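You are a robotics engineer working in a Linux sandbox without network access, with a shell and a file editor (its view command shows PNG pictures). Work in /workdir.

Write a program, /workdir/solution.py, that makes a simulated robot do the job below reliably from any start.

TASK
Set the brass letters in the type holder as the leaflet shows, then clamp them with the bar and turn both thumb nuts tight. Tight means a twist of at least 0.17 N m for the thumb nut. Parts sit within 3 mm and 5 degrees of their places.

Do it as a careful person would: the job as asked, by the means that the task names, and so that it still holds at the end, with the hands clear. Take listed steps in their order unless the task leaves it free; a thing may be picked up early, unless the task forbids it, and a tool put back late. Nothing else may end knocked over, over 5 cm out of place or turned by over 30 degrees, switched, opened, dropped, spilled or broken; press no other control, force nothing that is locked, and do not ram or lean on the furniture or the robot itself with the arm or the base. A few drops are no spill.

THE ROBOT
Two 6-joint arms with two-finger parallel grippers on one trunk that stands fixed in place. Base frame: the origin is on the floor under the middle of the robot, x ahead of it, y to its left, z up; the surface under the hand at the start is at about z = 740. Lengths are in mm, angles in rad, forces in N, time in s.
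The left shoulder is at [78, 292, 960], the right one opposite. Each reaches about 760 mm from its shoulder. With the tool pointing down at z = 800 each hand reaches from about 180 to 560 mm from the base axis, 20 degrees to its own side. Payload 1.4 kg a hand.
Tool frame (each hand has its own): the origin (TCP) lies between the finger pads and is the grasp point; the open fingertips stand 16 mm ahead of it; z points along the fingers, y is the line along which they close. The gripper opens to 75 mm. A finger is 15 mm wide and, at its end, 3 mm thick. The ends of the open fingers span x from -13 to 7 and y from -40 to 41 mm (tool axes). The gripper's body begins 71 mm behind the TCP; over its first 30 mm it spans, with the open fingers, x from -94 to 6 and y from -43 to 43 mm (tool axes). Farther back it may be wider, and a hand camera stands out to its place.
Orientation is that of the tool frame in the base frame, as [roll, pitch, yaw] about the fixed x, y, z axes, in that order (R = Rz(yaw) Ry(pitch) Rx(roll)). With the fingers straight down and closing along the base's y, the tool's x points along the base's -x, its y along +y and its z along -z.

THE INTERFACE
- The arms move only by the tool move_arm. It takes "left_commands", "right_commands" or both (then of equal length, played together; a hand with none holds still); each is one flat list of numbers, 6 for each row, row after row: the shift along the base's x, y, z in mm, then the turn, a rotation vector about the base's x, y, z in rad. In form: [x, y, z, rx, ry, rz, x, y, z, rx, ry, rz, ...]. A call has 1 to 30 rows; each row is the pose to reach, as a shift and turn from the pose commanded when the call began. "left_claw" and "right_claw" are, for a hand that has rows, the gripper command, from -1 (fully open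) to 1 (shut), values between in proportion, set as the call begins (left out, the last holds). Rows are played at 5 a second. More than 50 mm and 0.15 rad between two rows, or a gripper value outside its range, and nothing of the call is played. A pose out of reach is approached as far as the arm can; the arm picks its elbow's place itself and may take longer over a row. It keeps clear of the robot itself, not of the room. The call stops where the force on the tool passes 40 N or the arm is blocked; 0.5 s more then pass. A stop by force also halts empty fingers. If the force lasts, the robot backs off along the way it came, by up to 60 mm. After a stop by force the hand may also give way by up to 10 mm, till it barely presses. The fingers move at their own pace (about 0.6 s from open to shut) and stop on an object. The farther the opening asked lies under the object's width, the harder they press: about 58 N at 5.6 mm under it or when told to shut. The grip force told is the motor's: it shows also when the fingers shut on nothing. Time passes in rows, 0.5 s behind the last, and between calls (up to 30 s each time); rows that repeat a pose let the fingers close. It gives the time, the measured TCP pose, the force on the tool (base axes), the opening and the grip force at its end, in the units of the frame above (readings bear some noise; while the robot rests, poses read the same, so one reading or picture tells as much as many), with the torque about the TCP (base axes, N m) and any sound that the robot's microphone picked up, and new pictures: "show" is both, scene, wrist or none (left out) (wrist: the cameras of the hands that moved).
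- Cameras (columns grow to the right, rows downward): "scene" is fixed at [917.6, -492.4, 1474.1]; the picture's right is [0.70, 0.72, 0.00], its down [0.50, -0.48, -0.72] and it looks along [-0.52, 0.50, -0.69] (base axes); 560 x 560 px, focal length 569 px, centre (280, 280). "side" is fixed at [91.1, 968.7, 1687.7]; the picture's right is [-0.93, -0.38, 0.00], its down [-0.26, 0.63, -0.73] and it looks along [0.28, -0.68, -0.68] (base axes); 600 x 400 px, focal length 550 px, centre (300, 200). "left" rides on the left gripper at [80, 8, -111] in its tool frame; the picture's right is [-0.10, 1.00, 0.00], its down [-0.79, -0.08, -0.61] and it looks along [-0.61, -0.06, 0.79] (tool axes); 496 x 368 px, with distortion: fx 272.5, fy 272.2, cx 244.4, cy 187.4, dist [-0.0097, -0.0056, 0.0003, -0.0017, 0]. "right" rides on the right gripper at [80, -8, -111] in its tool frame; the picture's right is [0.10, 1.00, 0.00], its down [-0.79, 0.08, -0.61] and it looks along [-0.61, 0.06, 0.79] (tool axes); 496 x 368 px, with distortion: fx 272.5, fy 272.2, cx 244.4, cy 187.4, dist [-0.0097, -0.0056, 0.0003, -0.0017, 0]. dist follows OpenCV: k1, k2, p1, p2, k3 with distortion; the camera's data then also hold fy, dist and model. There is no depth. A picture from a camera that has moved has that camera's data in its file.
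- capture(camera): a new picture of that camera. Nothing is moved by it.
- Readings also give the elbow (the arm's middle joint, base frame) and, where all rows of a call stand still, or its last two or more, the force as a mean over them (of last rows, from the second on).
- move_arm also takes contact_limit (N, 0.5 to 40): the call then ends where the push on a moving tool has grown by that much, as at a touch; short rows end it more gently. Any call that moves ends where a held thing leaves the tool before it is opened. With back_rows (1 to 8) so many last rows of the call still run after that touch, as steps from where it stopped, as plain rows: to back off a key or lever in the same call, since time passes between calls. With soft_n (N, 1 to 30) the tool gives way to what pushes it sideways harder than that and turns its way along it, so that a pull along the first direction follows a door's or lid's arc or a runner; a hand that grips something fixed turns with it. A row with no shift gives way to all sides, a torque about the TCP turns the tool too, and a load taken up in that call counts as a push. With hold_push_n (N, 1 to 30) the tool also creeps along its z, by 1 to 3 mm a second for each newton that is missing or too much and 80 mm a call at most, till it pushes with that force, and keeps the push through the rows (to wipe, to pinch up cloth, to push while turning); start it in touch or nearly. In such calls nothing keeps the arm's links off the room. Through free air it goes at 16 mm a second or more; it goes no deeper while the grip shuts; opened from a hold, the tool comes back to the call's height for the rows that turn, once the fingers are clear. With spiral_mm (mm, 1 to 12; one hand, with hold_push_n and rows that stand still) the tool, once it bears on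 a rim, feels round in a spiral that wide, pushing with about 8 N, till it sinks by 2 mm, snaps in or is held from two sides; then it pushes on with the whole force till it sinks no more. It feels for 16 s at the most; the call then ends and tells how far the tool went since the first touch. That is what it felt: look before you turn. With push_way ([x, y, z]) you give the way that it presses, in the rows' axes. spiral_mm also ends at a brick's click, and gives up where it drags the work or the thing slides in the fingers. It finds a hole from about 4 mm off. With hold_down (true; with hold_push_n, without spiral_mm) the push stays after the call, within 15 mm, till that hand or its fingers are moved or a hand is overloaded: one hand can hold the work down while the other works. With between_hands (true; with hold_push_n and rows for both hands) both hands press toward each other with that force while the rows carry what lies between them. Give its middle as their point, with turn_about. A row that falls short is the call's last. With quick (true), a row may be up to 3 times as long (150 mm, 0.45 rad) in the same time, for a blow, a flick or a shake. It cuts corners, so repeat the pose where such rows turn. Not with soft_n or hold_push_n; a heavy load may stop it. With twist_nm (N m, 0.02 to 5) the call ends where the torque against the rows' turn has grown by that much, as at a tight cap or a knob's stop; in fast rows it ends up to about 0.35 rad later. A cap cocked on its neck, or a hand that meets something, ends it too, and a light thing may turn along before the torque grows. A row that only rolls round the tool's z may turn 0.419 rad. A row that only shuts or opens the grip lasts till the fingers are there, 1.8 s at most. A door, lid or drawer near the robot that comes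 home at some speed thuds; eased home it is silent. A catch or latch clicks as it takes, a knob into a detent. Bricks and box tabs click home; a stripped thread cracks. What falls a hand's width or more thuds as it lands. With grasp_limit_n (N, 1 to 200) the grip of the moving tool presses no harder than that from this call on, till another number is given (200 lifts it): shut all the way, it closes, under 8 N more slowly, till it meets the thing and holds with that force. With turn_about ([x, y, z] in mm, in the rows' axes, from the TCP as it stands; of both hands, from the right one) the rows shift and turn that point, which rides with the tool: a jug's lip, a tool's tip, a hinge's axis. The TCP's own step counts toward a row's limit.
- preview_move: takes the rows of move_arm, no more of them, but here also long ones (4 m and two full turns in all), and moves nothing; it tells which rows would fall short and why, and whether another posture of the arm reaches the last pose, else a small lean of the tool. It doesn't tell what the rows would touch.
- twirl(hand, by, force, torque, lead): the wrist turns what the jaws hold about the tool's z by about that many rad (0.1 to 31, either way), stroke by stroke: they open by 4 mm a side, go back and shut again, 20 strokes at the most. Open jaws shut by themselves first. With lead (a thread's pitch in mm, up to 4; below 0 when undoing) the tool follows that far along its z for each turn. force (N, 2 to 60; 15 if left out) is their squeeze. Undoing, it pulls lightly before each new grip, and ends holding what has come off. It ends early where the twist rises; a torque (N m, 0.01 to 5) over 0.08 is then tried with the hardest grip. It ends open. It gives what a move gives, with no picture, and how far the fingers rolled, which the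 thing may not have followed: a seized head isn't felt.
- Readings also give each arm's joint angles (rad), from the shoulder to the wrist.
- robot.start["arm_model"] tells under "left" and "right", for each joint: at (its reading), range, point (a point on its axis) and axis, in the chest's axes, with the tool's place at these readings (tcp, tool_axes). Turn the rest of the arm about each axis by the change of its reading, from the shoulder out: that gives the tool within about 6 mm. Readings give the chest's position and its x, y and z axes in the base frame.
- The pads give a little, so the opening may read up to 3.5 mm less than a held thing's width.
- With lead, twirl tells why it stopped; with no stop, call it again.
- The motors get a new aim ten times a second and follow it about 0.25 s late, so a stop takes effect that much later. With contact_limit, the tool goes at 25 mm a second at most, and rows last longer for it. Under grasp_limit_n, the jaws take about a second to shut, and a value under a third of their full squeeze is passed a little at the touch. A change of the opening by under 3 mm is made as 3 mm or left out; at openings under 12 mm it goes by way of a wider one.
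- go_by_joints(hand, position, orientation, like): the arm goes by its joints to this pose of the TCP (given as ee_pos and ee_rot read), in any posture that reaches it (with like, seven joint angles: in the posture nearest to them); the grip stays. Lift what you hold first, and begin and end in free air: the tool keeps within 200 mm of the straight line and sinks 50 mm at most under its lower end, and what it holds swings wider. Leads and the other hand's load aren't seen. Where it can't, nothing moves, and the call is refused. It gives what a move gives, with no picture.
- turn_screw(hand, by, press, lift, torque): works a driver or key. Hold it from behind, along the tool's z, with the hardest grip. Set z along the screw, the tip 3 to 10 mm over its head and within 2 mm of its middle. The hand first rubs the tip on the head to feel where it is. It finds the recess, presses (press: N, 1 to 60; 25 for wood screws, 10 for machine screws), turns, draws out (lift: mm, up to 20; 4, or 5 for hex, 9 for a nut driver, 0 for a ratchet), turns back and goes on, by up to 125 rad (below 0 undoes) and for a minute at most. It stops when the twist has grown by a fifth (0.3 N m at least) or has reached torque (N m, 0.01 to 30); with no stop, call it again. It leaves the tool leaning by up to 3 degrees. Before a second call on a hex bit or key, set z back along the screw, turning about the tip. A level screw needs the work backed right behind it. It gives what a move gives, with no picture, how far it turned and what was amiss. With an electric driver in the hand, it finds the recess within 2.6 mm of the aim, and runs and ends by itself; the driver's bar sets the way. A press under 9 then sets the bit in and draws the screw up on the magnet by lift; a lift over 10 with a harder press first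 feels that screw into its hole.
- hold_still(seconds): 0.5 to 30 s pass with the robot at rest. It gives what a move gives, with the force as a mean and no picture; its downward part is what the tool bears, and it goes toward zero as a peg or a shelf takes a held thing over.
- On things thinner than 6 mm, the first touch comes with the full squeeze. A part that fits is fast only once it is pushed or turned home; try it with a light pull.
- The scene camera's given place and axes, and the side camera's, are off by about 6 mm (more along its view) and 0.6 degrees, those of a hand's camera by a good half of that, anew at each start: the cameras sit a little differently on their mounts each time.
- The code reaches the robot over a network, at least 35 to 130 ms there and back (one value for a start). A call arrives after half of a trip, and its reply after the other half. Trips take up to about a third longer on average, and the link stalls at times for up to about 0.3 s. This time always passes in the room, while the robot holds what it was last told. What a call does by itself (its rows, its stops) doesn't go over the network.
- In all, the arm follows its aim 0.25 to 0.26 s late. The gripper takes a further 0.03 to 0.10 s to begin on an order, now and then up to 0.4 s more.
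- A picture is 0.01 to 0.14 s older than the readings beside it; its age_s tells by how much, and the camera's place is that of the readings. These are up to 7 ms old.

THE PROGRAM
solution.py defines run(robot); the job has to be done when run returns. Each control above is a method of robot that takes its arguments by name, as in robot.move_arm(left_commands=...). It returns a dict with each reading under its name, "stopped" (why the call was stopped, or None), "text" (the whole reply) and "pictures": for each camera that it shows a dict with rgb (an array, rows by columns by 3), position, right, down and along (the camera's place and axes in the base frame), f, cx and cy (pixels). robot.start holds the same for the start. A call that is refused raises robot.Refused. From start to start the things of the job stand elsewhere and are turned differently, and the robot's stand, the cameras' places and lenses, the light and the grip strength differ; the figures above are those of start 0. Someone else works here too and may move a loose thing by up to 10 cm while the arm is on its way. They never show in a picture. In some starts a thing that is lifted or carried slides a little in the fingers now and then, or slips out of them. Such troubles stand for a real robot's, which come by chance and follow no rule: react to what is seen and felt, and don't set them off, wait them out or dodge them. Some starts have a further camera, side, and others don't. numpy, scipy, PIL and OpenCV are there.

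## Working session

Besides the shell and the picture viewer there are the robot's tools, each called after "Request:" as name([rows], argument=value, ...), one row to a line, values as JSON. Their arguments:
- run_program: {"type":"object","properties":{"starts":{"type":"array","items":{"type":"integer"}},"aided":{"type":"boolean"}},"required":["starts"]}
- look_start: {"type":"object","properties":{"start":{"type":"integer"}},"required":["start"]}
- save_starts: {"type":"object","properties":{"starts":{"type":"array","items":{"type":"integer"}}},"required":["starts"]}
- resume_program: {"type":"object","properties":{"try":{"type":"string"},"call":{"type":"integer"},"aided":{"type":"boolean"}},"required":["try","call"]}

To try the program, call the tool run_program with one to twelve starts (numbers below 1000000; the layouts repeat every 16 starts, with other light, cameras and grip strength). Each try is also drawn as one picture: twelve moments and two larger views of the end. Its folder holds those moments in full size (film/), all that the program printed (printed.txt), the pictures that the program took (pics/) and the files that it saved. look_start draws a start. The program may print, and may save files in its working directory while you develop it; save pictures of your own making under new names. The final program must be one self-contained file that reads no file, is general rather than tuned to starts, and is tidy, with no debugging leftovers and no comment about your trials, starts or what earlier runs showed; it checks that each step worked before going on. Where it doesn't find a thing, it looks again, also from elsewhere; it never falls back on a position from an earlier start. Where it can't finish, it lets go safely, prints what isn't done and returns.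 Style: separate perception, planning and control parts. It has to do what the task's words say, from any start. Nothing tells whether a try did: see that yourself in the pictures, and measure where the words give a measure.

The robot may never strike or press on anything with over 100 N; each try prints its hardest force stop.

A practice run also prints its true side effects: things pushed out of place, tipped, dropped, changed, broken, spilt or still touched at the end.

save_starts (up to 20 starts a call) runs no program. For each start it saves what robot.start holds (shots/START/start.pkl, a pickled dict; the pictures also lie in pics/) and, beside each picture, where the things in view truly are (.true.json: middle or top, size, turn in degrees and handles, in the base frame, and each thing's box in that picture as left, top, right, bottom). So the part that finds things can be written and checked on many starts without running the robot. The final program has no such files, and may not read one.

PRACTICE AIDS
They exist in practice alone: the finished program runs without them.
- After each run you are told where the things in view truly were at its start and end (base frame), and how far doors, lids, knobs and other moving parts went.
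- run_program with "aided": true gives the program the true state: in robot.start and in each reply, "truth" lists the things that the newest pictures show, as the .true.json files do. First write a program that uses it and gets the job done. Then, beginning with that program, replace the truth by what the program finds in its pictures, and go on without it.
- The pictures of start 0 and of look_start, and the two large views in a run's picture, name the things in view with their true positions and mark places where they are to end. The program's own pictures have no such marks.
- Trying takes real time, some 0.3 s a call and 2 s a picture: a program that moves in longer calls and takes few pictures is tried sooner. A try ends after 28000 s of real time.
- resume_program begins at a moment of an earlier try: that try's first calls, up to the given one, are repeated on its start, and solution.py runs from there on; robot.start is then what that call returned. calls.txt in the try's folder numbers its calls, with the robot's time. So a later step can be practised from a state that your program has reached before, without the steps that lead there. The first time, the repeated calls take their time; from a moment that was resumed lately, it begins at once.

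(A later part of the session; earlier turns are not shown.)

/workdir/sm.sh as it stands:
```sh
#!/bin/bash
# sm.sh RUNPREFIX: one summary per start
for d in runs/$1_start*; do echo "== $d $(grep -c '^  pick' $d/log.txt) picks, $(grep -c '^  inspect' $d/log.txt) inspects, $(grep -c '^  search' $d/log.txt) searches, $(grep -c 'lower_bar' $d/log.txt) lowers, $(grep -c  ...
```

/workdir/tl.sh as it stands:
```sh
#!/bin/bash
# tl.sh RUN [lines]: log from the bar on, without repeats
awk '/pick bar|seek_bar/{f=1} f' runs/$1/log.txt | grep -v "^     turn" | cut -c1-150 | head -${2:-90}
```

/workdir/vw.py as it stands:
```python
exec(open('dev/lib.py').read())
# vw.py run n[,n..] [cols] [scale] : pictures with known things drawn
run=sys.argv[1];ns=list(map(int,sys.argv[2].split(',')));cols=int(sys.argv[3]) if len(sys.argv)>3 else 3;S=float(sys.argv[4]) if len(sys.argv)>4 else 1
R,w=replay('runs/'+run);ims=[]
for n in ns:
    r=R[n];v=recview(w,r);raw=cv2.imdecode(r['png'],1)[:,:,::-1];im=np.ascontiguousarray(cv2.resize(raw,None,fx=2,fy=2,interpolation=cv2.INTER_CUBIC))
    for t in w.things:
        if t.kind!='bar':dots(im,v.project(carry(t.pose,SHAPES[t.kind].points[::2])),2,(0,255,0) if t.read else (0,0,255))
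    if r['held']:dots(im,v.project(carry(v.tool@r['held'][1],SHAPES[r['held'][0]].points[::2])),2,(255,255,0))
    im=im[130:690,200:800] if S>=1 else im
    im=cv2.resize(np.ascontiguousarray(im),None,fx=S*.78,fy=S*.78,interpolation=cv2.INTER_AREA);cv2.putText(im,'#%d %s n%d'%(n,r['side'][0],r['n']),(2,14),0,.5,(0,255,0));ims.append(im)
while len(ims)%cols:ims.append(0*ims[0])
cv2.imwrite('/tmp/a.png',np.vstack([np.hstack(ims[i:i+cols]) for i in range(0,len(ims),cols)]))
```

Request:
run_program(starts=[59,70,74,79,80,81,82,83,84,85,86,87])

```text
start 59: the program ran to its end; ended at 1821 s after 1030 calls; force stops 0; side effects: none; picture: runs/050_start59/film.png
truly, at the start (base frame, mm): type holder middle [430.0, -105.0, 758.0], turned -90.0 degrees; letter o block middle [371.0, 292.0, 763.0], turned 31.0 degrees; letter r block middle [256.0, 136.0, 763.0], turned 5.0 degrees; letter r block middle [497.0, -320.0, 763.0], turned -90.0 degrees; letter a block middle [532.0, 295.0, 755.0], turned -87.0 degrees; letter v block middle [302.0, -320.0, 763.0], turned -90.0 degrees; letter e block middle [482.0, 131.0, 763.0], turned -155.0 degrees; letter l block middle [249.0, 199.0, 763.0], turned 0.0 degrees; letter a block middle [307.0, 123.0, 763.0], turned -10.0 degrees; letter t block middle [367.0, -320.0, 763.0], turned -90.0 degrees; letter e block middle [365.0, 74.0, 763.0], turned 164.0 degrees; letter l block middle [336.0, 177.0, 763.0], turned 122.0 degrees; letter i block middle [292.0, 53.0, 746.0], turned 155.0 degrees; letter e block middle [434.0, 162.0, 763.0], turned -42.0 degrees; letter r block middle [395.0, -551.0, 755.0], turned -20.0 degrees; clamp bar middle [400.0, -470.0, 760.0], turned 0.0 degrees
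truly, at the end (base frame, mm): type holder middle [430.0, -105.0, 758.0], turned -90.0 degrees; letter o block middle [451.0, -165.0, 763.0], turned -90.0 degrees; letter r block middle [451.0, -124.0, 763.0], turned -90.0 degrees; letter r block middle [451.0, -144.0, 763.0], turned -90.0 degrees; letter a block middle [409.0, -159.0, 763.0], turned -90.0 degrees; letter v block middle [451.0, -83.0, 763.0], turned -90.0 degrees; letter e block middle [409.0, -72.0, 763.0], turned -90.0 degrees; letter l block middle [409.0, -103.0, 763.0], turned -90.0 degrees; letter a block middle [451.0, -104.0, 763.0], turned -90.0 degrees; letter t block middle [409.0, -139.0, 763.0], turned -90.0 degrees; letter e block middle [451.0, -63.0, 763.0], turned -90.0 degrees; letter l block middle [451.0, -45.0, 763.0], turned -90.0 degrees; letter i block middle [409.0, -88.0, 763.0], turned 90.0 degrees; letter e block middle [409.0, -120.0, 763.0], turned -90.0 degrees; letter r block middle [409.0, -53.0, 763.0], turned -90.0 degrees; clamp bar middle [430.0, -105.0, 763.0], turned 90.0 degrees
The type is set and clamped.
END t1821 call 1030 mishaps 0 rows ['ORRAVEL', 'ATELIER'] P!(291,191,763) F!(412,110,763)

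start 70: the program ran to its end; ended at 2387 s after 1265 calls; force stops 0; side effects: none; picture: runs/050_start70/film.png
truly, at the start (base frame, mm): type holder middle [530.0, -5.0, 758.0], turned -90.0 degrees; letter o block middle [485.0, 331.0, 763.0], turned -26.0 degrees; letter r block middle [355.0, 285.0, 763.0], turned -117.0 degrees; letter r block middle [597.0, -220.0, 763.0], turned -90.0 degrees; letter a block middle [431.0, 427.0, 750.0], turned 19.0 degrees; letter v block middle [330.0, -303.0, 755.0], turned -62.0 degrees; letter e block middle [512.0, 271.0, 763.0], turned 90.0 degrees; letter l block middle [464.0, 259.0, 763.0], turned 73.0 degrees; letter a block middle [403.0, 231.0, 763.0], turned 20.0 degrees; letter t block middle [616.0, -445.0, 755.0], turned 61.0 degrees; letter e block middle [616.0, 329.0, 763.0], turned 106.0 degrees; letter l block middle [354.0, 240.0, 763.0], turned 134.0 degrees; letter i block middle [411.0, 169.0, 763.0], turned 68.0 degrees; letter e block middle [593.0, 247.0, 763.0], turned 99.0 degrees; letter r block middle [416.0, -443.0, 755.0], turned -172.0 degrees; clamp bar middle [500.0, -370.0, 760.0], turned 0.0 degrees
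truly, at the end (base frame, mm): type holder middle [530.0, -5.0, 758.0], turned -90.0 degrees; letter o block middle [551.0, -65.0, 763.0], turned 90.0 degrees; letter r block middle [551.0, -24.0, 763.0], turned -90.0 degrees; letter r block middle [509.0, 47.0, 763.0], turned -90.0 degrees; letter a block middle [508.0, -59.0, 763.0], turned -90.0 degrees; letter v block middle [551.0, 17.0, 763.0], turned -90.0 degrees; letter e block middle [551.0, 37.0, 763.0], turned -90.0 degrees; letter l block middle [551.0, 54.0, 763.0], turned -90.0 degrees; letter a block middle [551.0, -4.0, 763.0], turned -90.0 degrees; letter t block middle [509.0, -39.0, 763.0], turned -90.0 degrees; letter e block middle [509.0, 28.0, 763.0], turned -90.0 degrees; letter l block middle [509.0, -3.0, 763.0], turned -90.0 degrees; letter i block middle [509.0, 12.0, 763.0], turned 90.0 degrees; letter e block middle [509.0, -20.0, 763.0], turned -90.0 degrees; letter r block middle [551.0, -44.0, 763.0], turned -90.0 degrees; clamp bar middle [530.0, -6.0, 763.0], turned 90.0 degrees
The type is set and clamped.
END t2387 call 1265 mishaps 2 rows ['ORRAVEL', 'ATELIER'] F!(529,210,763) P!(398,275,763)

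start 74: the program ran to its end; ended at 2112 s after 1173 calls; force stops 0; side effects: none; picture: runs/050_start74/film.png
truly, at the start (base frame, mm): type holder middle [430.0, -105.0, 758.0], turned -90.0 degrees; letter o block middle [530.0, 291.0, 763.0], turned 7.0 degrees; letter r block middle [475.0, 177.0, 763.0], turned 99.0 degrees; letter r block middle [497.0, -320.0, 763.0], turned -90.0 degrees; letter a block middle [484.0, 283.0, 763.0], turned -156.0 degrees; letter v block middle [302.0, -320.0, 763.0], turned -90.0 degrees; letter e block middle [527.0, 143.0, 763.0], turned 3.0 degrees; letter l block middle [231.0, 108.0, 755.0], turned 84.0 degrees; letter a block middle [242.0, 190.0, 755.0], turned 59.0 degrees; letter t block middle [367.0, -320.0, 763.0], turned -90.0 degrees; letter e block middle [492.0, 230.0, 763.0], turned -84.0 degrees; letter l block middle [228.0, 149.0, 755.0], turned 104.0 degrees; letter i block middle [279.0, 334.0, 746.0], turned 12.0 degrees; letter e block middle [393.0, 146.0, 763.0], turned 104.0 degrees; letter r block middle [487.0, -544.0, 755.0], turned -127.0 degrees; clamp bar middle [400.0, -470.0, 760.0], turned 0.0 degrees
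truly, at the end (base frame, mm): type holder middle [430.0, -105.0, 758.0], turned -90.0 degrees; letter o block middle [451.0, -165.0, 763.0], turned -90.0 degrees; letter r block middle [408.0, -53.0, 763.0], turned -90.0 degrees; letter r block middle [451.0, -144.0, 763.0], turned -90.0 degrees; letter a block middle [408.0, -159.0, 763.0], turned -90.0 degrees; letter v block middle [451.0, -83.0, 763.0], turned -90.0 degrees; letter e block middle [408.0, -120.0, 763.0], turned -90.0 degrees; letter l block middle [451.0, -45.0, 763.0], turned -90.0 degrees; letter a block middle [451.0, -104.0, 763.0], turned -90.0 degrees; letter t block middle [408.0, -139.0, 763.0], turned -90.0 degrees; letter e block middle [451.0, -63.0, 763.0], turned -90.0 degrees; letter l block middle [408.0, -103.0, 763.0], turned -90.0 degrees; letter i block middle [408.0, -88.0, 763.0], turned 90.0 degrees; letter e block middle [408.0, -72.0, 763.0], turned -90.0 degrees; letter r block middle [451.0, -124.0, 763.0], turned -90.0 degrees; clamp bar middle [429.0, -104.0, 763.0], turned 90.0 degrees
The type is set and clamped.
END t2112 call 1173 mishaps 3 rows ['ORRAVEL', 'ATELIER'] F!(444,108,763) P!(314,176,763)

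start 79: the program ran to its end; ended at 2626 s after 1432 calls; force stops 0; side effects: none; picture: runs/050_start79/film.png
truly, at the start (base frame, mm): type holder middle [430.0, -105.0, 758.0], turned -90.0 degrees; letter o block middle [277.0, 280.0, 763.0], turned 99.0 degrees; letter r block middle [303.0, 120.0, 763.0], turned -90.0 degrees; letter r block middle [483.0, -550.0, 755.0], turned -167.0 degrees; letter a block middle [345.0, 277.0, 763.0], turned -92.0 degrees; letter v block middle [237.0, -391.0, 758.0], turned -115.0 degrees; letter e block middle [364.0, 173.0, 763.0], turned 164.0 degrees; letter l block middle [572.0, 158.0, 748.0], turned -158.0 degrees; letter a block middle [465.0, 160.0, 763.0], turned -141.0 degrees; letter t block middle [367.0, -320.0, 763.0], turned -90.0 degrees; letter e block middle [512.0, 209.0, 763.0], turned -160.0 degrees; letter l block middle [234.0, 99.0, 755.0], turned 57.0 degrees; letter i block middle [374.0, 45.0, 746.0], turned 104.0 degrees; letter e block middle [215.0, 166.0, 750.0], turned 100.0 degrees; letter r block middle [432.0, -320.0, 763.0], turned -90.0 degrees; clamp bar middle [400.0, -470.0, 760.0], turned 0.0 degrees
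truly, at the end (base frame, mm): type holder middle [430.0, -105.0, 758.0], turned -90.0 degrees; letter o block middle [451.0, -165.0, 763.0], turned 90.0 degrees; letter r block middle [451.0, -124.0, 763.0], turned -90.0 degrees; letter r block middle [409.0, -53.0, 763.0], turned -90.0 degrees; letter a block middle [451.0, -104.0, 763.0], turned -90.0 degrees; letter v block middle [451.0, -83.0, 763.0], turned -90.0 degrees; letter e block middle [451.0, -63.0, 763.0], turned -90.0 degrees; letter l block middle [409.0, -103.0, 763.0], turned -90.0 degrees; letter a block middle [409.0, -159.0, 763.0], turned -90.0 degrees; letter t block middle [409.0, -139.0, 763.0], turned -90.0 degrees; letter e block middle [409.0, -120.0, 763.0], turned -90.0 degrees; letter l block middle [451.0, -46.0, 763.0], turned -90.0 degrees; letter i block middle [409.0, -88.0, 763.0], turned -90.0 degrees; letter e block middle [409.0, -72.0, 763.0], turned -90.0 degrees; letter r block middle [451.0, -144.0, 763.0], turned -90.0 degrees; clamp bar middle [429.0, -106.0, 763.0], turned 90.0 degrees
The type is set and clamped.
END t2626 call 1432 mishaps 5 rows ['ORRAVEL', 'ATELIER'] F!(436,128,763) P!(304,192,763)

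start 80: the program ran to its end; ended at 2314 s after 1282 calls; force stops 0; side effects: none; picture: runs/050_start80/film.png
truly, at the start (base frame, mm): type holder middle [480.0, -5.0, 758.0], turned -90.0 degrees; letter o block middle [311.0, 354.0, 763.0], turned 70.0 degrees; letter r block middle [412.0, 258.0, 763.0], turned -102.0 degrees; letter r block middle [547.0, -220.0, 763.0], turned -90.0 degrees; letter a block middle [536.0, 395.0, 763.0], turned -89.0 degrees; letter v block middle [352.0, -220.0, 763.0], turned -90.0 degrees; letter e block middle [618.0, 265.0, 749.0], turned 98.0 degrees; letter l block middle [413.0, 293.0, 763.0], turned -91.0 degrees; letter a block middle [537.0, 218.0, 763.0], turned -90.0 degrees; letter t block middle [417.0, -220.0, 763.0], turned -90.0 degrees; letter e block middle [324.0, 152.0, 750.0], turned -7.0 degrees; letter l block middle [264.0, 256.0, 750.0], turned 110.0 degrees; letter i block middle [464.0, 436.0, 746.0], turned -51.0 degrees; letter e block middle [529.0, 256.0, 763.0], turned -138.0 degrees; letter r block middle [482.0, -220.0, 763.0], turned -90.0 degrees; clamp bar middle [450.0, -370.0, 760.0], turned 0.0 degrees
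truly, at the end (base frame, mm): type holder middle [480.0, -5.0, 758.0], turned -90.0 degrees; letter o block middle [501.0, -65.0, 763.0], turned -90.0 degrees; letter r block middle [501.0, -44.0, 763.0], turned -90.0 degrees; letter r block middle [501.0, -24.0, 763.0], turned -90.0 degrees; letter a block middle [459.0, -59.0, 763.0], turned -90.0 degrees; letter v block middle [501.0, 17.0, 763.0], turned -90.0 degrees; letter e block middle [459.0, 27.0, 763.0], turned -90.0 degrees; letter l block middle [501.0, 55.0, 763.0], turned -90.0 degrees; letter a block middle [501.0, -4.0, 763.0], turned -90.0 degrees; letter t block middle [459.0, -39.0, 763.0], turned -90.0 degrees; letter e block middle [459.0, -21.0, 763.0], turned -90.0 degrees; letter l block middle [459.0, -3.0, 763.0], turned -90.0 degrees; letter i block middle [459.0, 12.0, 763.0], turned -90.0 degrees; letter e block middle [501.0, 37.0, 763.0], turned -90.0 degrees; letter r block middle [459.0, 46.0, 763.0], turned -90.0 degrees; clamp bar middle [479.0, -5.0, 763.0], turned 90.0 degrees
The type is set and clamped.
END t2314 call 1282 mishaps 4 rows ['ORRAVEL', 'ATELIER'] F!(476,230,763) P!(346,298,763)

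start 81: the program ran to its end; ended at 2068 s after 1162 calls; force stops 0; side effects: none; picture: runs/050_start81/film.png
truly, at the start (base frame, mm): type holder middle [380.0, -55.0, 758.0], turned -90.0 degrees; letter o block middle [264.0, 304.0, 763.0], turned 100.0 degrees; letter r block middle [449.0, 175.0, 763.0], turned -152.0 degrees; letter r block middle [448.0, -270.0, 763.0], turned -90.0 degrees; letter a block middle [496.0, 355.0, 755.0], turned 179.0 degrees; letter v block middle [253.0, -270.0, 763.0], turned -90.0 degrees; letter e block middle [173.0, 232.0, 749.0], turned -37.0 degrees; letter l block middle [309.0, 152.0, 763.0], turned 141.0 degrees; letter a block middle [235.0, 191.0, 763.0], turned 39.0 degrees; letter t block middle [181.0, -336.0, 755.0], turned -50.0 degrees; letter e block middle [343.0, 341.0, 763.0], turned 161.0 degrees; letter l block middle [214.0, 155.0, 763.0], turned -99.0 degrees; letter i block middle [208.0, 300.0, 763.0], turned 179.0 degrees; letter e block middle [344.0, 219.0, 763.0], turned -101.0 degrees; letter r block middle [383.0, -270.0, 763.0], turned -90.0 degrees; clamp bar middle [350.0, -420.0, 760.0], turned 0.0 degrees
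truly, at the end (base frame, mm): type holder middle [380.0, -55.0, 758.0], turned -90.0 degrees; letter o block middle [401.0, -115.0, 763.0], turned 90.0 degrees; letter r block middle [358.0, -3.0, 763.0], turned -90.0 degrees; letter r block middle [401.0, -74.0, 763.0], turned -90.0 degrees; letter a block middle [358.0, -109.0, 763.0], turned -90.0 degrees; letter v block middle [401.0, -33.0, 763.0], turned -90.0 degrees; letter e block middle [359.0, -22.0, 763.0], turned -90.0 degrees; letter l block middle [359.0, -53.0, 763.0], turned -90.0 degrees; letter a block middle [401.0, -54.0, 763.0], turned -90.0 degrees; letter t block middle [359.0, -89.0, 763.0], turned -90.0 degrees; letter e block middle [359.0, -70.0, 763.0], turned -90.0 degrees; letter l block middle [401.0, 5.0, 763.0], turned -90.0 degrees; letter i block middle [359.0, -38.0, 763.0], turned -90.0 degrees; letter e block middle [401.0, -13.0, 763.0], turned -90.0 degrees; letter r block middle [401.0, -94.0, 763.0], turned -90.0 degrees; clamp bar middle [379.0, -56.0, 763.0], turned 90.0 degrees
The type is set and clamped.
END t2068 call 1162 mishaps 5 rows ['ORRAVEL', 'ATELIER'] F!(384,168,763) P!(255,236,763)

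start 82: the program ran to its end; ended at 2323 s after 1304 calls; force stops 0; side effects: none; picture: runs/050_start82/film.png
truly, at the start (base frame, mm): type holder middle [530.0, -5.0, 758.0], turned -90.0 degrees; letter o block middle [382.0, 335.0, 763.0], turned -170.0 degrees; letter r block middle [403.0, 220.0, 763.0], turned -90.0 degrees; letter r block middle [397.0, -459.0, 755.0], turned -74.0 degrees; letter a block middle [586.0, 424.0, 750.0], turned -57.0 degrees; letter v block middle [532.0, -453.0, 755.0], turned 13.0 degrees; letter e block middle [643.0, 297.0, 763.0], turned -98.0 degrees; letter l block middle [573.0, 274.0, 763.0], turned 79.0 degrees; letter a block middle [365.0, 287.0, 763.0], turned -179.0 degrees; letter t block middle [467.0, -220.0, 763.0], turned -90.0 degrees; letter e block middle [399.0, 180.0, 763.0], turned 166.0 degrees; letter l block middle [471.0, 250.0, 763.0], turned 120.0 degrees; letter i block middle [473.0, 140.0, 746.0], turned -28.0 degrees; letter e block middle [607.0, 219.0, 763.0], turned 28.0 degrees; letter r block middle [532.0, -220.0, 763.0], turned -90.0 degrees; clamp bar middle [500.0, -370.0, 760.0], turned 0.0 degrees
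truly, at the end (base frame, mm): type holder middle [530.0, -5.0, 758.0], turned -90.0 degrees; letter o block middle [551.0, -65.0, 763.0], turned -90.0 degrees; letter r block middle [551.0, -24.0, 763.0], turned -90.0 degrees; letter r block middle [509.0, 48.0, 763.0], turned -90.0 degrees; letter a block middle [551.0, -4.0, 763.0], turned -90.0 degrees; letter v block middle [551.0, 17.0, 763.0], turned -90.0 degrees; letter e block middle [509.0, 28.0, 763.0], turned -90.0 degrees; letter l block middle [509.0, -3.0, 763.0], turned -90.0 degrees; letter a block middle [509.0, -59.0, 763.0], turned -90.0 degrees; letter t block middle [509.0, -39.0, 763.0], turned -90.0 degrees; letter e block middle [509.0, -20.0, 763.0], turned -90.0 degrees; letter l block middle [551.0, 55.0, 763.0], turned -90.0 degrees; letter i block middle [509.0, 12.0, 763.0], turned 90.0 degrees; letter e block middle [551.0, 37.0, 763.0], turned -90.0 degrees; letter r block middle [551.0, -44.0, 763.0], turned -90.0 degrees; clamp bar middle [530.0, -5.0, 763.0], turned 90.0 degrees
The type is set and clamped.
END t2323 call 1304 mishaps 3 rows ['ORRAVEL', 'ATELIER'] F!(533,223,763) P!(402,288,763)

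start 83: the program ran to its end; ended at 1795 s after 1002 calls; force stops 0; side effects: none; picture: runs/050_start83/film.png
truly, at the start (base frame, mm): type holder middle [380.0, -5.0, 758.0], turned -90.0 degrees; letter o block middle [421.0, 327.0, 763.0], turned 94.0 degrees; letter r block middle [398.0, 227.0, 763.0], turned 38.0 degrees; letter r block middle [256.0, -435.0, 755.0], turned 105.0 degrees; letter a block middle [279.0, 332.0, 763.0], turned -130.0 degrees; letter v block middle [190.0, -242.0, 755.0], turned -13.0 degrees; letter e block middle [542.0, 258.0, 755.0], turned 81.0 degrees; letter l block middle [209.0, 233.0, 763.0], turned -2.0 degrees; letter a block middle [301.0, 267.0, 763.0], turned -64.0 degrees; letter t block middle [192.0, -292.0, 755.0], turned -87.0 degrees; letter e block middle [371.0, 362.0, 763.0], turned 26.0 degrees; letter l block middle [282.0, 217.0, 763.0], turned -89.0 degrees; letter i block middle [307.0, 130.0, 750.0], turned 4.0 degrees; letter e block middle [448.0, 260.0, 763.0], turned 102.0 degrees; letter r block middle [382.0, -220.0, 763.0], turned -90.0 degrees; clamp bar middle [350.0, -370.0, 760.0], turned 0.0 degrees
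truly, at the end (base frame, mm): type holder middle [380.0, -5.0, 758.0], turned -90.0 degrees; letter o block middle [401.0, -65.0, 763.0], turned 90.0 degrees; letter r block middle [359.0, 47.0, 763.0], turned -90.0 degrees; letter r block middle [401.0, -24.0, 763.0], turned -90.0 degrees; letter a block middle [359.0, -59.0, 763.0], turned -90.0 degrees; letter v block middle [401.0, 17.0, 763.0], turned -90.0 degrees; letter e block middle [359.0, -21.0, 763.0], turned -90.0 degrees; letter l block middle [359.0, -3.0, 763.0], turned -90.0 degrees; letter a block middle [401.0, -4.0, 763.0], turned -90.0 degrees; letter t block middle [359.0, -39.0, 763.0], turned -90.0 degrees; letter e block middle [401.0, 37.0, 763.0], turned -90.0 degrees; letter l block middle [401.0, 54.0, 763.0], turned -90.0 degrees; letter i block middle [359.0, 12.0, 763.0], turned 90.0 degrees; letter e block middle [359.0, 27.0, 763.0], turned -90.0 degrees; letter r block middle [401.0, -44.0, 763.0], turned -90.0 degrees; clamp bar middle [380.0, -6.0, 763.0], turned 90.0 degrees
The type is set and clamped.
END t1795 call 1002 mishaps 0 rows ['ORRAVEL', 'ATELIER'] F!(351,210,763) P!(221,276,763)

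start 84: the program ran to its end; ended at 2402 s after 1284 calls; force stops 0; side effects: none; picture: runs/050_start84/film.png
truly, at the start (base frame, mm): type holder middle [530.0, -5.0, 758.0], turned -90.0 degrees; letter o block middle [543.0, 436.0, 750.0], turned 158.0 degrees; letter r block middle [597.0, 263.0, 763.0], turned -131.0 degrees; letter r block middle [598.0, -220.0, 763.0], turned -90.0 degrees; letter a block middle [597.0, 311.0, 763.0], turned 134.0 degrees; letter v block middle [403.0, -220.0, 763.0], turned -90.0 degrees; letter e block middle [535.0, 257.0, 763.0], turned 37.0 degrees; letter l block middle [439.0, 254.0, 763.0], turned 87.0 degrees; letter a block middle [480.0, 279.0, 763.0], turned -44.0 degrees; letter t block middle [468.0, -220.0, 763.0], turned -90.0 degrees; letter e block middle [560.0, 357.0, 763.0], turned 11.0 degrees; letter l block middle [326.0, 202.0, 755.0], turned 43.0 degrees; letter i block middle [419.0, 140.0, 750.0], turned 173.0 degrees; letter e block middle [367.0, 296.0, 763.0], turned -165.0 degrees; letter r block middle [548.0, -459.0, 755.0], turned -126.0 degrees; clamp bar middle [500.0, -370.0, 760.0], turned 0.0 degrees
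truly, at the end (base frame, mm): type holder middle [530.0, -5.0, 758.0], turned -90.0 degrees; letter o block middle [551.0, -65.0, 763.0], turned -90.0 degrees; letter r block middle [509.0, 47.0, 763.0], turned -90.0 degrees; letter r block middle [551.0, -24.0, 763.0], turned -90.0 degrees; letter a block middle [509.0, -59.0, 763.0], turned -90.0 degrees; letter v block middle [551.0, 18.0, 763.0], turned -90.0 degrees; letter e block middle [509.0, -20.0, 763.0], turned -90.0 degrees; letter l block middle [509.0, -3.0, 763.0], turned -90.0 degrees; letter a block middle [551.0, -4.0, 763.0], turned -90.0 degrees; letter t block middle [509.0, -39.0, 763.0], turned -90.0 degrees; letter e block middle [551.0, 37.0, 763.0], turned -90.0 degrees; letter l block middle [551.0, 55.0, 763.0], turned -90.0 degrees; letter i block middle [509.0, 12.0, 763.0], turned -90.0 degrees; letter e block middle [509.0, 28.0, 763.0], turned -90.0 degrees; letter r block middle [550.0, -44.0, 763.0], turned -90.0 degrees; clamp bar middle [530.0, -6.0, 763.0], turned 90.0 degrees
The type is set and clamped.
END t2402 call 1284 mishaps 3 rows ['ORRAVEL', 'ATELIER'] F!(542,217,763) P!(412,284,763)

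start 85: the program ran to its end; ended at 2130 s after 1114 calls; force stops 0; side effects: none; picture: runs/050_start85/film.png
truly, at the start (base frame, mm): type holder middle [480.0, -105.0, 758.0], turned -90.0 degrees; letter o block middle [353.0, 250.0, 763.0], turned -90.0 degrees; letter r block middle [353.0, 120.0, 763.0], turned -90.0 degrees; letter r block middle [547.0, -320.0, 763.0], turned -90.0 degrees; letter a block middle [423.0, 234.0, 763.0], turned 98.0 degrees; letter v block middle [458.0, -539.0, 755.0], turned 65.0 degrees; letter e block middle [534.0, 109.0, 763.0], turned 65.0 degrees; letter l block middle [523.0, 190.0, 763.0], turned -144.0 degrees; letter a block middle [586.0, 170.0, 763.0], turned 93.0 degrees; letter t block middle [282.0, -400.0, 755.0], turned 120.0 degrees; letter e block middle [416.0, 45.0, 750.0], turned 166.0 degrees; letter l block middle [308.0, 184.0, 763.0], turned -169.0 degrees; letter i block middle [413.0, 292.0, 763.0], turned -128.0 degrees; letter e block middle [424.0, 127.0, 763.0], turned 60.0 degrees; letter r block middle [482.0, -320.0, 763.0], turned -90.0 degrees; clamp bar middle [450.0, -470.0, 760.0], turned 0.0 degrees
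truly, at the end (base frame, mm): type holder middle [480.0, -105.0, 758.0], turned -90.0 degrees; letter o block middle [501.0, -165.0, 763.0], turned -90.0 degrees; letter r block middle [459.0, -53.0, 763.0], turned -90.0 degrees; letter r block middle [501.0, -124.0, 763.0], turned -90.0 degrees; letter a block middle [501.0, -104.0, 763.0], turned -90.0 degrees; letter v block middle [501.0, -83.0, 763.0], turned -90.0 degrees; letter e block middle [459.0, -121.0, 763.0], turned -90.0 degrees; letter l block middle [500.0, -45.0, 763.0], turned -90.0 degrees; letter a block middle [459.0, -159.0, 763.0], turned -90.0 degrees; letter t block middle [459.0, -139.0, 763.0], turned -90.0 degrees; letter e block middle [459.0, -72.0, 763.0], turned -90.0 degrees; letter l block middle [459.0, -103.0, 763.0], turned -90.0 degrees; letter i block middle [459.0, -88.0, 763.0], turned -90.0 degrees; letter e block middle [501.0, -63.0, 763.0], turned -90.0 degrees; letter r block middle [501.0, -144.0, 763.0], turned -90.0 degrees; clamp bar middle [479.0, -106.0, 763.0], turned 90.0 degrees
The type is set and clamped.
END t2130 call 1114 mishaps 1 rows ['ORRAVEL', 'ATELIER'] F!(482,116,763) P!(352,182,763) lump?(505,-473,761)

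start 86: the program ran to its end; ended at 3510 s after 1769 calls; force stops 0; side effects: none; picture: runs/050_start86/film.png
truly, at the start (base frame, mm): type holder middle [530.0, -5.0, 758.0], turned -90.0 degrees; letter o block middle [485.0, 331.0, 763.0], turned -26.0 degrees; letter r block middle [355.0, 285.0, 763.0], turned -117.0 degrees; letter r block middle [598.0, -220.0, 763.0], turned -90.0 degrees; letter a block middle [431.0, 427.0, 750.0], turned 19.0 degrees; letter v block middle [330.0, -303.0, 755.0], turned -62.0 degrees; letter e block middle [511.0, 271.0, 763.0], turned 90.0 degrees; letter l block middle [464.0, 260.0, 763.0], turned 73.0 degrees; letter a block middle [403.0, 231.0, 763.0], turned 20.0 degrees; letter t block middle [617.0, -445.0, 755.0], turned 61.0 degrees; letter e block middle [616.0, 329.0, 763.0], turned 106.0 degrees; letter l block middle [354.0, 240.0, 763.0], turned 134.0 degrees; letter i block middle [411.0, 169.0, 763.0], turned 68.0 degrees; letter e block middle [593.0, 247.0, 763.0], turned 99.0 degrees; letter r block middle [417.0, -443.0, 755.0], turned -172.0 degrees; clamp bar middle [500.0, -370.0, 760.0], turned 0.0 degrees
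truly, at the end (base frame, mm): type holder middle [530.0, -5.0, 758.0], turned -90.0 degrees; letter o block middle [551.0, -65.0, 763.0], turned 90.0 degrees; letter r block middle [551.0, -24.0, 763.0], turned -90.0 degrees; letter r block middle [509.0, 47.0, 763.0], turned -90.0 degrees; letter a block middle [509.0, -59.0, 763.0], turned -90.0 degrees; letter v block middle [551.0, 17.0, 763.0], turned -90.0 degrees; letter e block middle [551.0, 37.0, 763.0], turned -90.0 degrees; letter l block middle [551.0, 55.0, 763.0], turned -90.0 degrees; letter a block middle [551.0, -4.0, 763.0], turned -90.0 degrees; letter t block middle [509.0, -39.0, 763.0], turned -90.0 degrees; letter e block middle [509.0, 28.0, 763.0], turned -90.0 degrees; letter l block middle [509.0, -3.0, 763.0], turned -90.0 degrees; letter i block middle [509.0, 12.0, 763.0], turned -90.0 degrees; letter e block middle [509.0, -20.0, 763.0], turned -90.0 degrees; letter r block middle [551.0, -44.0, 763.0], turned -90.0 degrees; clamp bar middle [530.0, -6.0, 763.0], turned 90.0 degrees
DEV LIMIT
END t3510 call 1769 mishaps 7 rows ['ORRAVEL', 'ATELIER'] F!(530,211,763) P!(400,275,763) lump?(683,-232,753)

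start 87: the program ran to its end; ended at 2371 s after 1270 calls; force stops 0; side effects: none; picture: runs/050_start87/film.png
truly, at the start (base frame, mm): type holder middle [430.0, -5.0, 758.0], turned -90.0 degrees; letter o block middle [503.0, 325.0, 763.0], turned 155.0 degrees; letter r block middle [259.0, 225.0, 763.0], turned 160.0 degrees; letter r block middle [497.0, -220.0, 763.0], turned -90.0 degrees; letter a block middle [214.0, 372.0, 750.0], turned -90.0 degrees; letter v block middle [302.0, -220.0, 763.0], turned -90.0 degrees; letter e block middle [531.0, 224.0, 763.0], turned 56.0 degrees; letter l block middle [389.0, 248.0, 763.0], turned -43.0 degrees; letter a block middle [572.0, 308.0, 750.0], turned 87.0 degrees; letter t block middle [367.0, -220.0, 763.0], turned -90.0 degrees; letter e block middle [455.0, 384.0, 763.0], turned -146.0 degrees; letter l block middle [463.0, 287.0, 763.0], turned 177.0 degrees; letter i block middle [390.0, 378.0, 763.0], turned 104.0 degrees; letter e block middle [423.0, 287.0, 763.0], turned 77.0 degrees; letter r block middle [432.0, -220.0, 763.0], turned -90.0 degrees; clamp bar middle [400.0, -370.0, 760.0], turned 0.0 degrees
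truly, at the end (base frame, mm): type holder middle [430.0, -5.0, 758.0], turned -90.0 degrees; letter o block middle [451.0, -65.0, 763.0], turned 90.0 degrees; letter r block middle [409.0, 47.0, 763.0], turned -90.0 degrees; letter r block middle [451.0, -24.0, 763.0], turned -90.0 degrees; letter a block middle [409.0, -59.0, 763.0], turned -90.0 degrees; letter v block middle [451.0, 17.0, 763.0], turned -90.0 degrees; letter e block middle [409.0, -20.0, 763.0], turned -90.0 degrees; letter l block middle [451.0, 54.0, 763.0], turned -90.0 degrees; letter a block middle [451.0, -4.0, 763.0], turned -90.0 degrees; letter t block middle [409.0, -39.0, 763.0], turned -90.0 degrees; letter e block middle [409.0, 28.0, 763.0], turned -90.0 degrees; letter l block middle [409.0, -3.0, 763.0], turned -90.0 degrees; letter i block middle [409.0, 12.0, 763.0], turned 90.0 degrees; letter e block middle [451.0, 37.0, 763.0], turned -90.0 degrees; letter r block middle [451.0, -44.0, 763.0], turned -90.0 degrees; clamp bar middle [429.0, -6.0, 763.0], turned 90.0 degrees
The type is set and clamped.
END t2371 call 1270 mishaps 4 rows ['ORRAVEL', 'ATELIER'] F!(442,216,763) P!(311,282,763)
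```

```bash
cd /workdir && ./sm.sh 050 | tail -40; ./tl.sh 050_start86 150 | cut -c1-220
```

```text
      1 Trying again: the L is not as it was.
      1 Trying again: the I is not as it was.
      1 Trying again: the E is not as it was.
      1      STOPPED stopped in row 14 (right hand): the held thing left the tool; the commanded pose is now the measu
== runs/050_start80 30 picks, 32 inspects, 0 searches, 1 lowers, 11 touches, 0 make_room; END t2314 call 1282 mishaps 4 ro
      1 Trying again: the right arm stopped: stopped in row 6 (right hand): the held thing left the tool; the commande
      1 Trying again: the right arm stopped: stopped in row 5 (right hand): the held thing left the tool; the commande
      1 Trying again: the nut is not as it was.
      1 Trying again: the R is not as it was.
      1      STOPPED stopped in row 6 (right hand): the held thing left the tool; the commanded pose is now the measur
      1      STOPPED stopped in row 5 (right hand): the held thing left the tool; the commanded pose is now the measur
== runs/050_start81 30 picks, 7 inspects, 0 searches, 0 lowers, 6 touches, 1 make_room; END t2068 call 1162 mishaps 5 ro
      5 Trying again: the left arm finds no way there.
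== runs/050_start82 30 picks, 9 inspects, 0 searches, 2 lowers, 17 touches, 0 make_room; END t2323 call 1304 mishaps 3 ro
      1 Trying again: the right arm stopped: stopped in row 28 (right hand): the held thing left the tool; the command
      1 Trying again: the left hand did not get hold of the L.
      1 Trying again: the R is not as it was.
      1      STOPPED stopped in row 28 (right hand): the held thing left the tool; the commanded pose is now the measu
== runs/050_start83 21 picks, 6 inspects, 0 searches, 0 lowers, 10 touches, 0 make_room; END t1795 call 1002 mishaps 0 ro
== runs/050_start84 27 picks, 10 inspects, 0 searches, 1 lowers, 17 touches, 0 make_room; END t2402 call 1284 mishaps 3 ro
      2 Trying again: the right arm does not reach that far.
      1 Trying again: the nut is not between the fingers.
      1      STOPPED stopped in row 1 (right hand): the held thing left the tool; the commanded pose is now the measur
== runs/050_start85 24 picks, 11 inspects, 0 searches, 1 lowers, 8 touches, 0 make_room; END t2130 call 1114 mishaps 1 ro
      1 Trying again: the L is not as it was.
== runs/050_start86 35 picks, 66 inspects, 17 searches, 1 lowers, 12 touches, 58 make_room; END t3510 call 1769 mishaps 7 ro
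      2 Trying again: the right hand did not get hold of the nut.
      1 Trying again: the right arm stopped: stopped in row 7 (right hand): the held thing left the tool; the commande
      1 Trying again: the left arm stopped: stopped in row 6 (left hand): the held thing left the tool; the commanded 
      1 Trying again: the left arm stopped: stopped in row 15 (left hand): the held thing left the tool; the commanded
      1 Trying again: the left arm stopped: stopped in row 12 (left hand): the held thing left the tool; the commanded
      1 Trying again: the I is not as it was.
      1 DEV LIMIT
      1      STOPPED stopped in row 7 (right hand): the held thing left the tool; the commanded pose is now the measur
== runs/050_start87 27 picks, 24 inspects, 0 searches, 1 lowers, 10 touches, 0 make_room; END t2371 call 1270 mishaps 4 ro
      2 Trying again: the left arm stopped: out of reach.
      1 Trying again: the left arm stopped: stopped in row 8 (left hand): the held thing left the tool; the commanded 
      1 Trying again: the left arm stopped: stopped in row 6 (left hand): the held thing left the tool; the commanded 
      1      STOPPED stopped in row 8 (left hand): the held thing left the tool; the commanded pose is now the measure
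      1      STOPPED stopped in row 6 (left hand): the held thing left the tool; the commanded pose is now the measure
  pick bar(498,-372,760) right w21 cost 2.0 last  [t1592 c918]
     look #172 r t1597 n47 jump [0.6 0.3 0.4]
     close_in [-0.6  2.2  1.6] x1 [-0.7  1.  -0. ]
  lay_bar   [t1607 c928]
     look #173 r t1613 n132 jump [-0.2  0.1 -0.8] held [-4.  -0.3  2.1 -0.   0.4 -0. ] f0.53 o0.92
       go      [ 0.9  0.  47.9] [ 1.3  0.  46.6] F[-0.8 -0.7 -3.6]
     look #174 r t1615 n69 jump [-0.4  0.4  0.4] held [ 1.6  0.1 -1.2 -0.  -0.1 -0. ] f0.62 o0.97
       go      [ 1.9  1.  43. ] [ 1.4  1.  43.6] F[-0.2 -0.9 -2.9]
     look #175 r t1630 n198 jump [-0.4  0.2 -1. ]
     look #176 r t1636 n80 jump [0.2 0.2 0.4]
     bar end #176 [ 531.  -122.   775.1]
     look #177 l t1648 n166 jump [-0.5 -0.6 -1.3]
     look #178 l t1655 n110 jump [ 0.3 -0.2  0. ]
     bar end #178 [533.2 101.6 775.2]
     locate_bar True [ 0.1 -3.  37.   0.2 -3.  37. ] [532.1 -10.9 781. ]
  lower_bar_end 0  [t1655 c953]
  pick bar(532,-11,781) right w21 cost 0.4 last  [t1655 c953]
     look #179 r t1666 n163 jump [-0.6 -0.5 -1.3]
     close_in [ 0.8 -0.2  3.6] x2 [1.4 0.9 1.2]
     sank False [ 4.7 -0.   1.9]
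     sank False [-1.6 -0.   1. ]
     sank False [4.3 2.5 2. ]
     sank False [-2.2 -4.1  0.2]
     is_caught False
     sank False [-1.4 -0.7  0.3]
     sank True [-0.9  3.6 -4.5]
     look #180 r t1717 n147 jump [-0.3 -1.1  0. ]
     look #181 r t1722 n111 jump [0.1 0.4 0.3]
     bar end #181 [ 531.  -120.4  757.6]
     look #182 l t1734 n167 jump [-0.4 -0.5 -1.2]
     look #183 l t1741 n108 jump [ 0.4 -0.2  0.3]
     bar end #183 [532.1 103.7 758.2]
     locate_bar True [ 0.1  0.  19.  -0.9  0.  19. ] [531.6  -7.9 763. ]
     look #184 r t1752 n76 jump [-0.2  0.6 -0.2]
     nut_height None
  pick nut!(642,-279,753) right w24 cost 2.0 last  [t1752 c1000]
     look #185 r t1756 n38 jump [ 0.4 -0.3  1. ]
     close_in [ 1.9 -0.3  5.3] x1 [-0.2  1.2  1.7]
  start_nut right 160  [t1768 c1011]
     look #186 r t1773 n108 jump [-0.2  0.1 -0.4] held [-0.8 -0.  -0.5 -0.  -0.1  0. ] fnan o0.64
     look #187 r t1777 n107 jump [-0.4  0.9 -0.3] held [-0.2 -0.1 -0.1 -0.  -0.1  0. ] fnan o0.93
     sank False [ 5.1  0.7 -0.4]
     sank False [-4.  -0.1 -0.3]
     sank False [ 4.6 -1.  -0.2]
     sank False [-2.2  3.7 -0.1]
     is_caught False
     sank False [-1.5 -1.7 -0.3]
     sank True [ 1.  -3.2 -3.9]
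     look #188 r t1828 n151 jump [-0.5  0.9 -0.5]
     nut_height 32.2
     close_in [1.3 0.7 3.2] x1 [-1.1  0.8 -0.6]
     close_in [1.2 0.2 3.3] x3 [-0.3 -0.6 -2.2]
     close_in [2.6 0.  3.2] x3 [-0.6 -0.1 -2.4]
     close_in [1.5 0.1 3.6] x1 [0.1 0.2 0.9]
     close_in [ 1.8 -0.   2.3] x1 [-0.1 -0.2 -1.5]
     look #189 r t1998 n162 jump [-0.3 -0.2  0.6]
     nut_height 28.3
     look #190 r t2008 n140 jump [-0.1 -0.3 -0.7]
     nut_height 29.7
     close_in [-3.  -1.6 -3.6] x1 [-1.8 -1.4 -0.5]
     close_in [ 1.5 -0.5  2.8] x1 [-0.2 -0.1 -0.7]
     close_in [2.5 0.4 4.7] x1 [-1.2 -0.9 -1.1]
     pull_tight 0.28 read 0.00 -0.01 0.02 0.18 0.28 tilt 10 angle 180
     look #191 r t2172 n97 jump [-0.1  0.7  0.2]
     nut_height 27.6
     look #192 l t2183 n86 jump [ 0.1 -0.6  0. ]
     nut_height None
  pick nut!(641,-231,753) right w24 cost 3.1 last  [t2183 c1184]
     look #193 r t2194 n31 jump [0.5 1.1 1. ]
     close_in [2.2 1.7 4.6] x1 [0.2 1.4 1.5]
     shut to 0.0
Trying again: the right hand did not get hold of the nut.
  recover   [t2202 c1194]
     look #194 r t2210 n32 jump [ 0.3 -0.9  0.2]
     look #195 l t2221 n82 jump [ 0.4 -0.3 -0.1]
     nut_height None
  pick nut(648,-232,751 t38) right w24 cost 1.7 last  [t2221 c1204]
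     look #196 r t2234 n36 jump [0.4 0.8 0.9]
  put [355.  -63.2 747.7] tilt 40  [t2244 c1216]
     STOPPED stopped in row 7 (right hand): the held thing left the tool; the commanded pose is now the measured one
Trying again: the right arm stopped: stopped in row 7 (right hand): the held thing left the tool; the commanded pose is now the measured one.
  recover   [t2246 c1218]
     shut to 0.0
  break_free right [ 632.5 -207.5  839.4]  [t2249 c1220]
     look #197 r t2261 n0 jump [0. 0. 0.]
     look #198 l t2273 n85 jump [ 0.  -1.1  0.1]
     nut_height None
  search   [t2273 c1230]
     look #199 r t2286 n144 jump [ 0.3  0.7 -0. ]
     look #200 l t2300 n85 jump [-0.1 -0.7 -0.3]
     nut_height None
  search   [t2300 c1242]
     look #201 r t2314 n122 jump [-0.2  1.  -0.6]
     look #202 l t2328 n85 jump [-0.  -0.7 -0.2]
     nut_height None
  search   [t2328 c1254]
     look #203 r t2339 n158 jump [-0.2  0.1  0. ]
     look #204 l t2351 n88 jump [ 0.1 -0.5 -0.1]
     nut_height None
  make_room nut(673,-225,745)  [t2351 c1264]
  inspect nut(673,-225,745)  [t2351 c1264]
     look #205 r t2363 n48 jump [-0.2  1.   0.2]
     look #206 l t2375 n86 jump [-0.1 -1.1 -0.1]
     nut_height None
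  make_room nut!(673,-225,745)  [t2375 c1274]
  inspect nut!(673,-225,745)  [t2375 c1274]
     look #207 r t2387 n71 jump [-0.1 -0.3  0.3]
     look #208 l t2399 n87 jump [ 0.  -0.7 -0. ]
     nut_height None
  make_room nut!(673,-225,745)  [t2399 c1284]
  make_room lump?(673,-225,753)  [t2399 c1284]
  inspect lump?(673,-225,753)  [t2399 c1284]
     look #209 r t2412 n23 jump [0.3 0.7 1.2]
     look #210 l t2423 n88 jump [-0.1 -0.5 -0.2]
     nut_height None
  make_room nut!(674,-225,745)  [t2423 c1294]
  make_room lump?(674,-225,753)  [t2423 c1294]
  inspect lump?(674,-225,753)  [t2423 c1294]
     look #211 r t2436 n23 jump [0.3 0.5 1. ]
     look #212 l t2447 n88 jump [-0.2 -0.8 -0.1]
     nut_height None
  make_room nut!(673,-225,745)  [t2447 c1304]
  make_room lump?(673,-225,753)  [t2447 c1304]
  inspect lump?(673,-225,753)  [t2447 c1304]
     look #213 r t2460 n23 jump [0.3 0.5 1.1]
     look #214 l t2471 n87 jump [-0.  -0.2 -0.1]
     nut_height None
  make_room nut!(673,-225,745)  [t2471 c1314]
  make_room lump?(673,-225,753)  [t2471 c1314]
  inspect lump?(673,-225,753)  [t2471 c1314]
     look #215 r t2484 n27 jump [0.1 0.6 0.8]
     look #216 l t2494 n84 jump [ 0.  -0.6 -0.2]
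     nut_height None
  make_room nut!(673,-225,745)  [t2494 c1324]
  make_room lump?(673,-225,753)  [t2494 c1324]
  inspect lump?(673,-225,753)  [t2494 c1324]
     look #217 r t2507 n24 jump [0.2 0.5 0.9]
     look #218 l t2518 n85 jump [ 0.1 -0.6 -0.1]
     nut_height None
  make_room nut!(673,-225,745)  [t2518 c1334]
  make_room lump?(673,-225,753)  [t2518 c1334]
  inspect lump?(673,-225,753)  [t2518 c1334]
     look #219 r t2531 n24 jump [0.1 0.5 0.6]
     look #220 l t2543 n84 jump [ 0.1 -0.5 -0. ]
     nut_height None
  make_room nut!(673,-225,745)  [t2543 c1344]
  make_room lump?(673,-225,753)  [t2543 c1344]
  inspect lump?(673,-225,753)  [t2543 c1344]
     look #221 r t2556 n24 jump [0.2 0.6 0.8]
     look #222 l t2566 n85 jump [-0.1 -0.5 -0.2]
```

```bash
cd /workdir && python vw.py 050_start86 193,194,196,197,205,209 3 1; wc -l src/*.py; grep -n "def " src/90_job.py src/85_work.py
```

```text
   156 src/10_base.py
   113 src/20_kit.py
   125 src/25_shape.py
   422 src/30_view.py
   266 src/35_fit.py
   499 src/45_world.py
    83 src/50_space.py
    49 src/55_route.py
   338 src/60_grasp.py
   205 src/70_hand.py
   216 src/80_skills.py
   270 src/85_work.py
   292 src/90_job.py
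  3034 total
src/90_job.py:11:    def __init__(self, robot):
src/90_job.py:20:    def loose(self, kind):
src/90_job.py:23:    def make(self, move):
src/90_job.py:27:    def clear(self, thing):
src/90_job.py:36:    def make_room(self, thing):
src/90_job.py:55:    def search(self):
src/90_job.py:67:    def seek(self):
src/90_job.py:90:    def set_letter(self, row, places):
src/90_job.py:115:    def confirm(self, hand, letter, place):
src/90_job.py:122:    def proofread(self):
src/90_job.py:138:    def bar(self):
src/90_job.py:141:    def seek_bar(self):
src/90_job.py:153:    def view_bar(self, bar):
src/90_job.py:174:    def set_bar(self):
src/90_job.py:194:    def view_nut(self, end):
src/90_job.py:199:    def note_nut(self, end, height):
src/90_job.py:206:    def set_nut(self, end):
src/90_job.py:224:    def tighten(self, end):
src/90_job.py:235:    def advance(self):
src/90_job.py:256:    def undone(self):
src/90_job.py:262:    def attempt(self, step):
src/90_job.py:274:    def withdraw(self):
src/90_job.py:278:    def run(self):
src/90_job.py:291:def run(robot):
src/85_work.py:12:    def take_hold(self, move, force=200.0):
src/85_work.py:44:    def pick(self, move):
src/85_work.py:53:    def let_go(self, hand, bearing=True):
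src/85_work.py:63:    def bring(self, hand, target):
src/85_work.py:68:    def put(self, hand, target):
src/85_work.py:84:    def seat(self, hand, goal, last):
src/85_work.py:119:    def lay_bar(self, hand, goal):
src/85_work.py:127:    def feel(self, hand, at, hole, load=0 * Z):
src/85_work.py:152:    def lower_bar_end(self, move, end):
src/85_work.py:164:    def pinch_nut(self, hand, force):
src/85_work.py:169:    def turn(self, hand, stroke, height):
src/85_work.py:175:    def pull_tight(self, hand, stroke, height):
src/85_work.py:180:        def step(turned):
src/85_work.py:193:    def start_nut(self, hand, stroke, grasp):
src/85_work.py:212:    def run_down(self, stroke, end):
src/85_work.py:242:    def recover(self):
```

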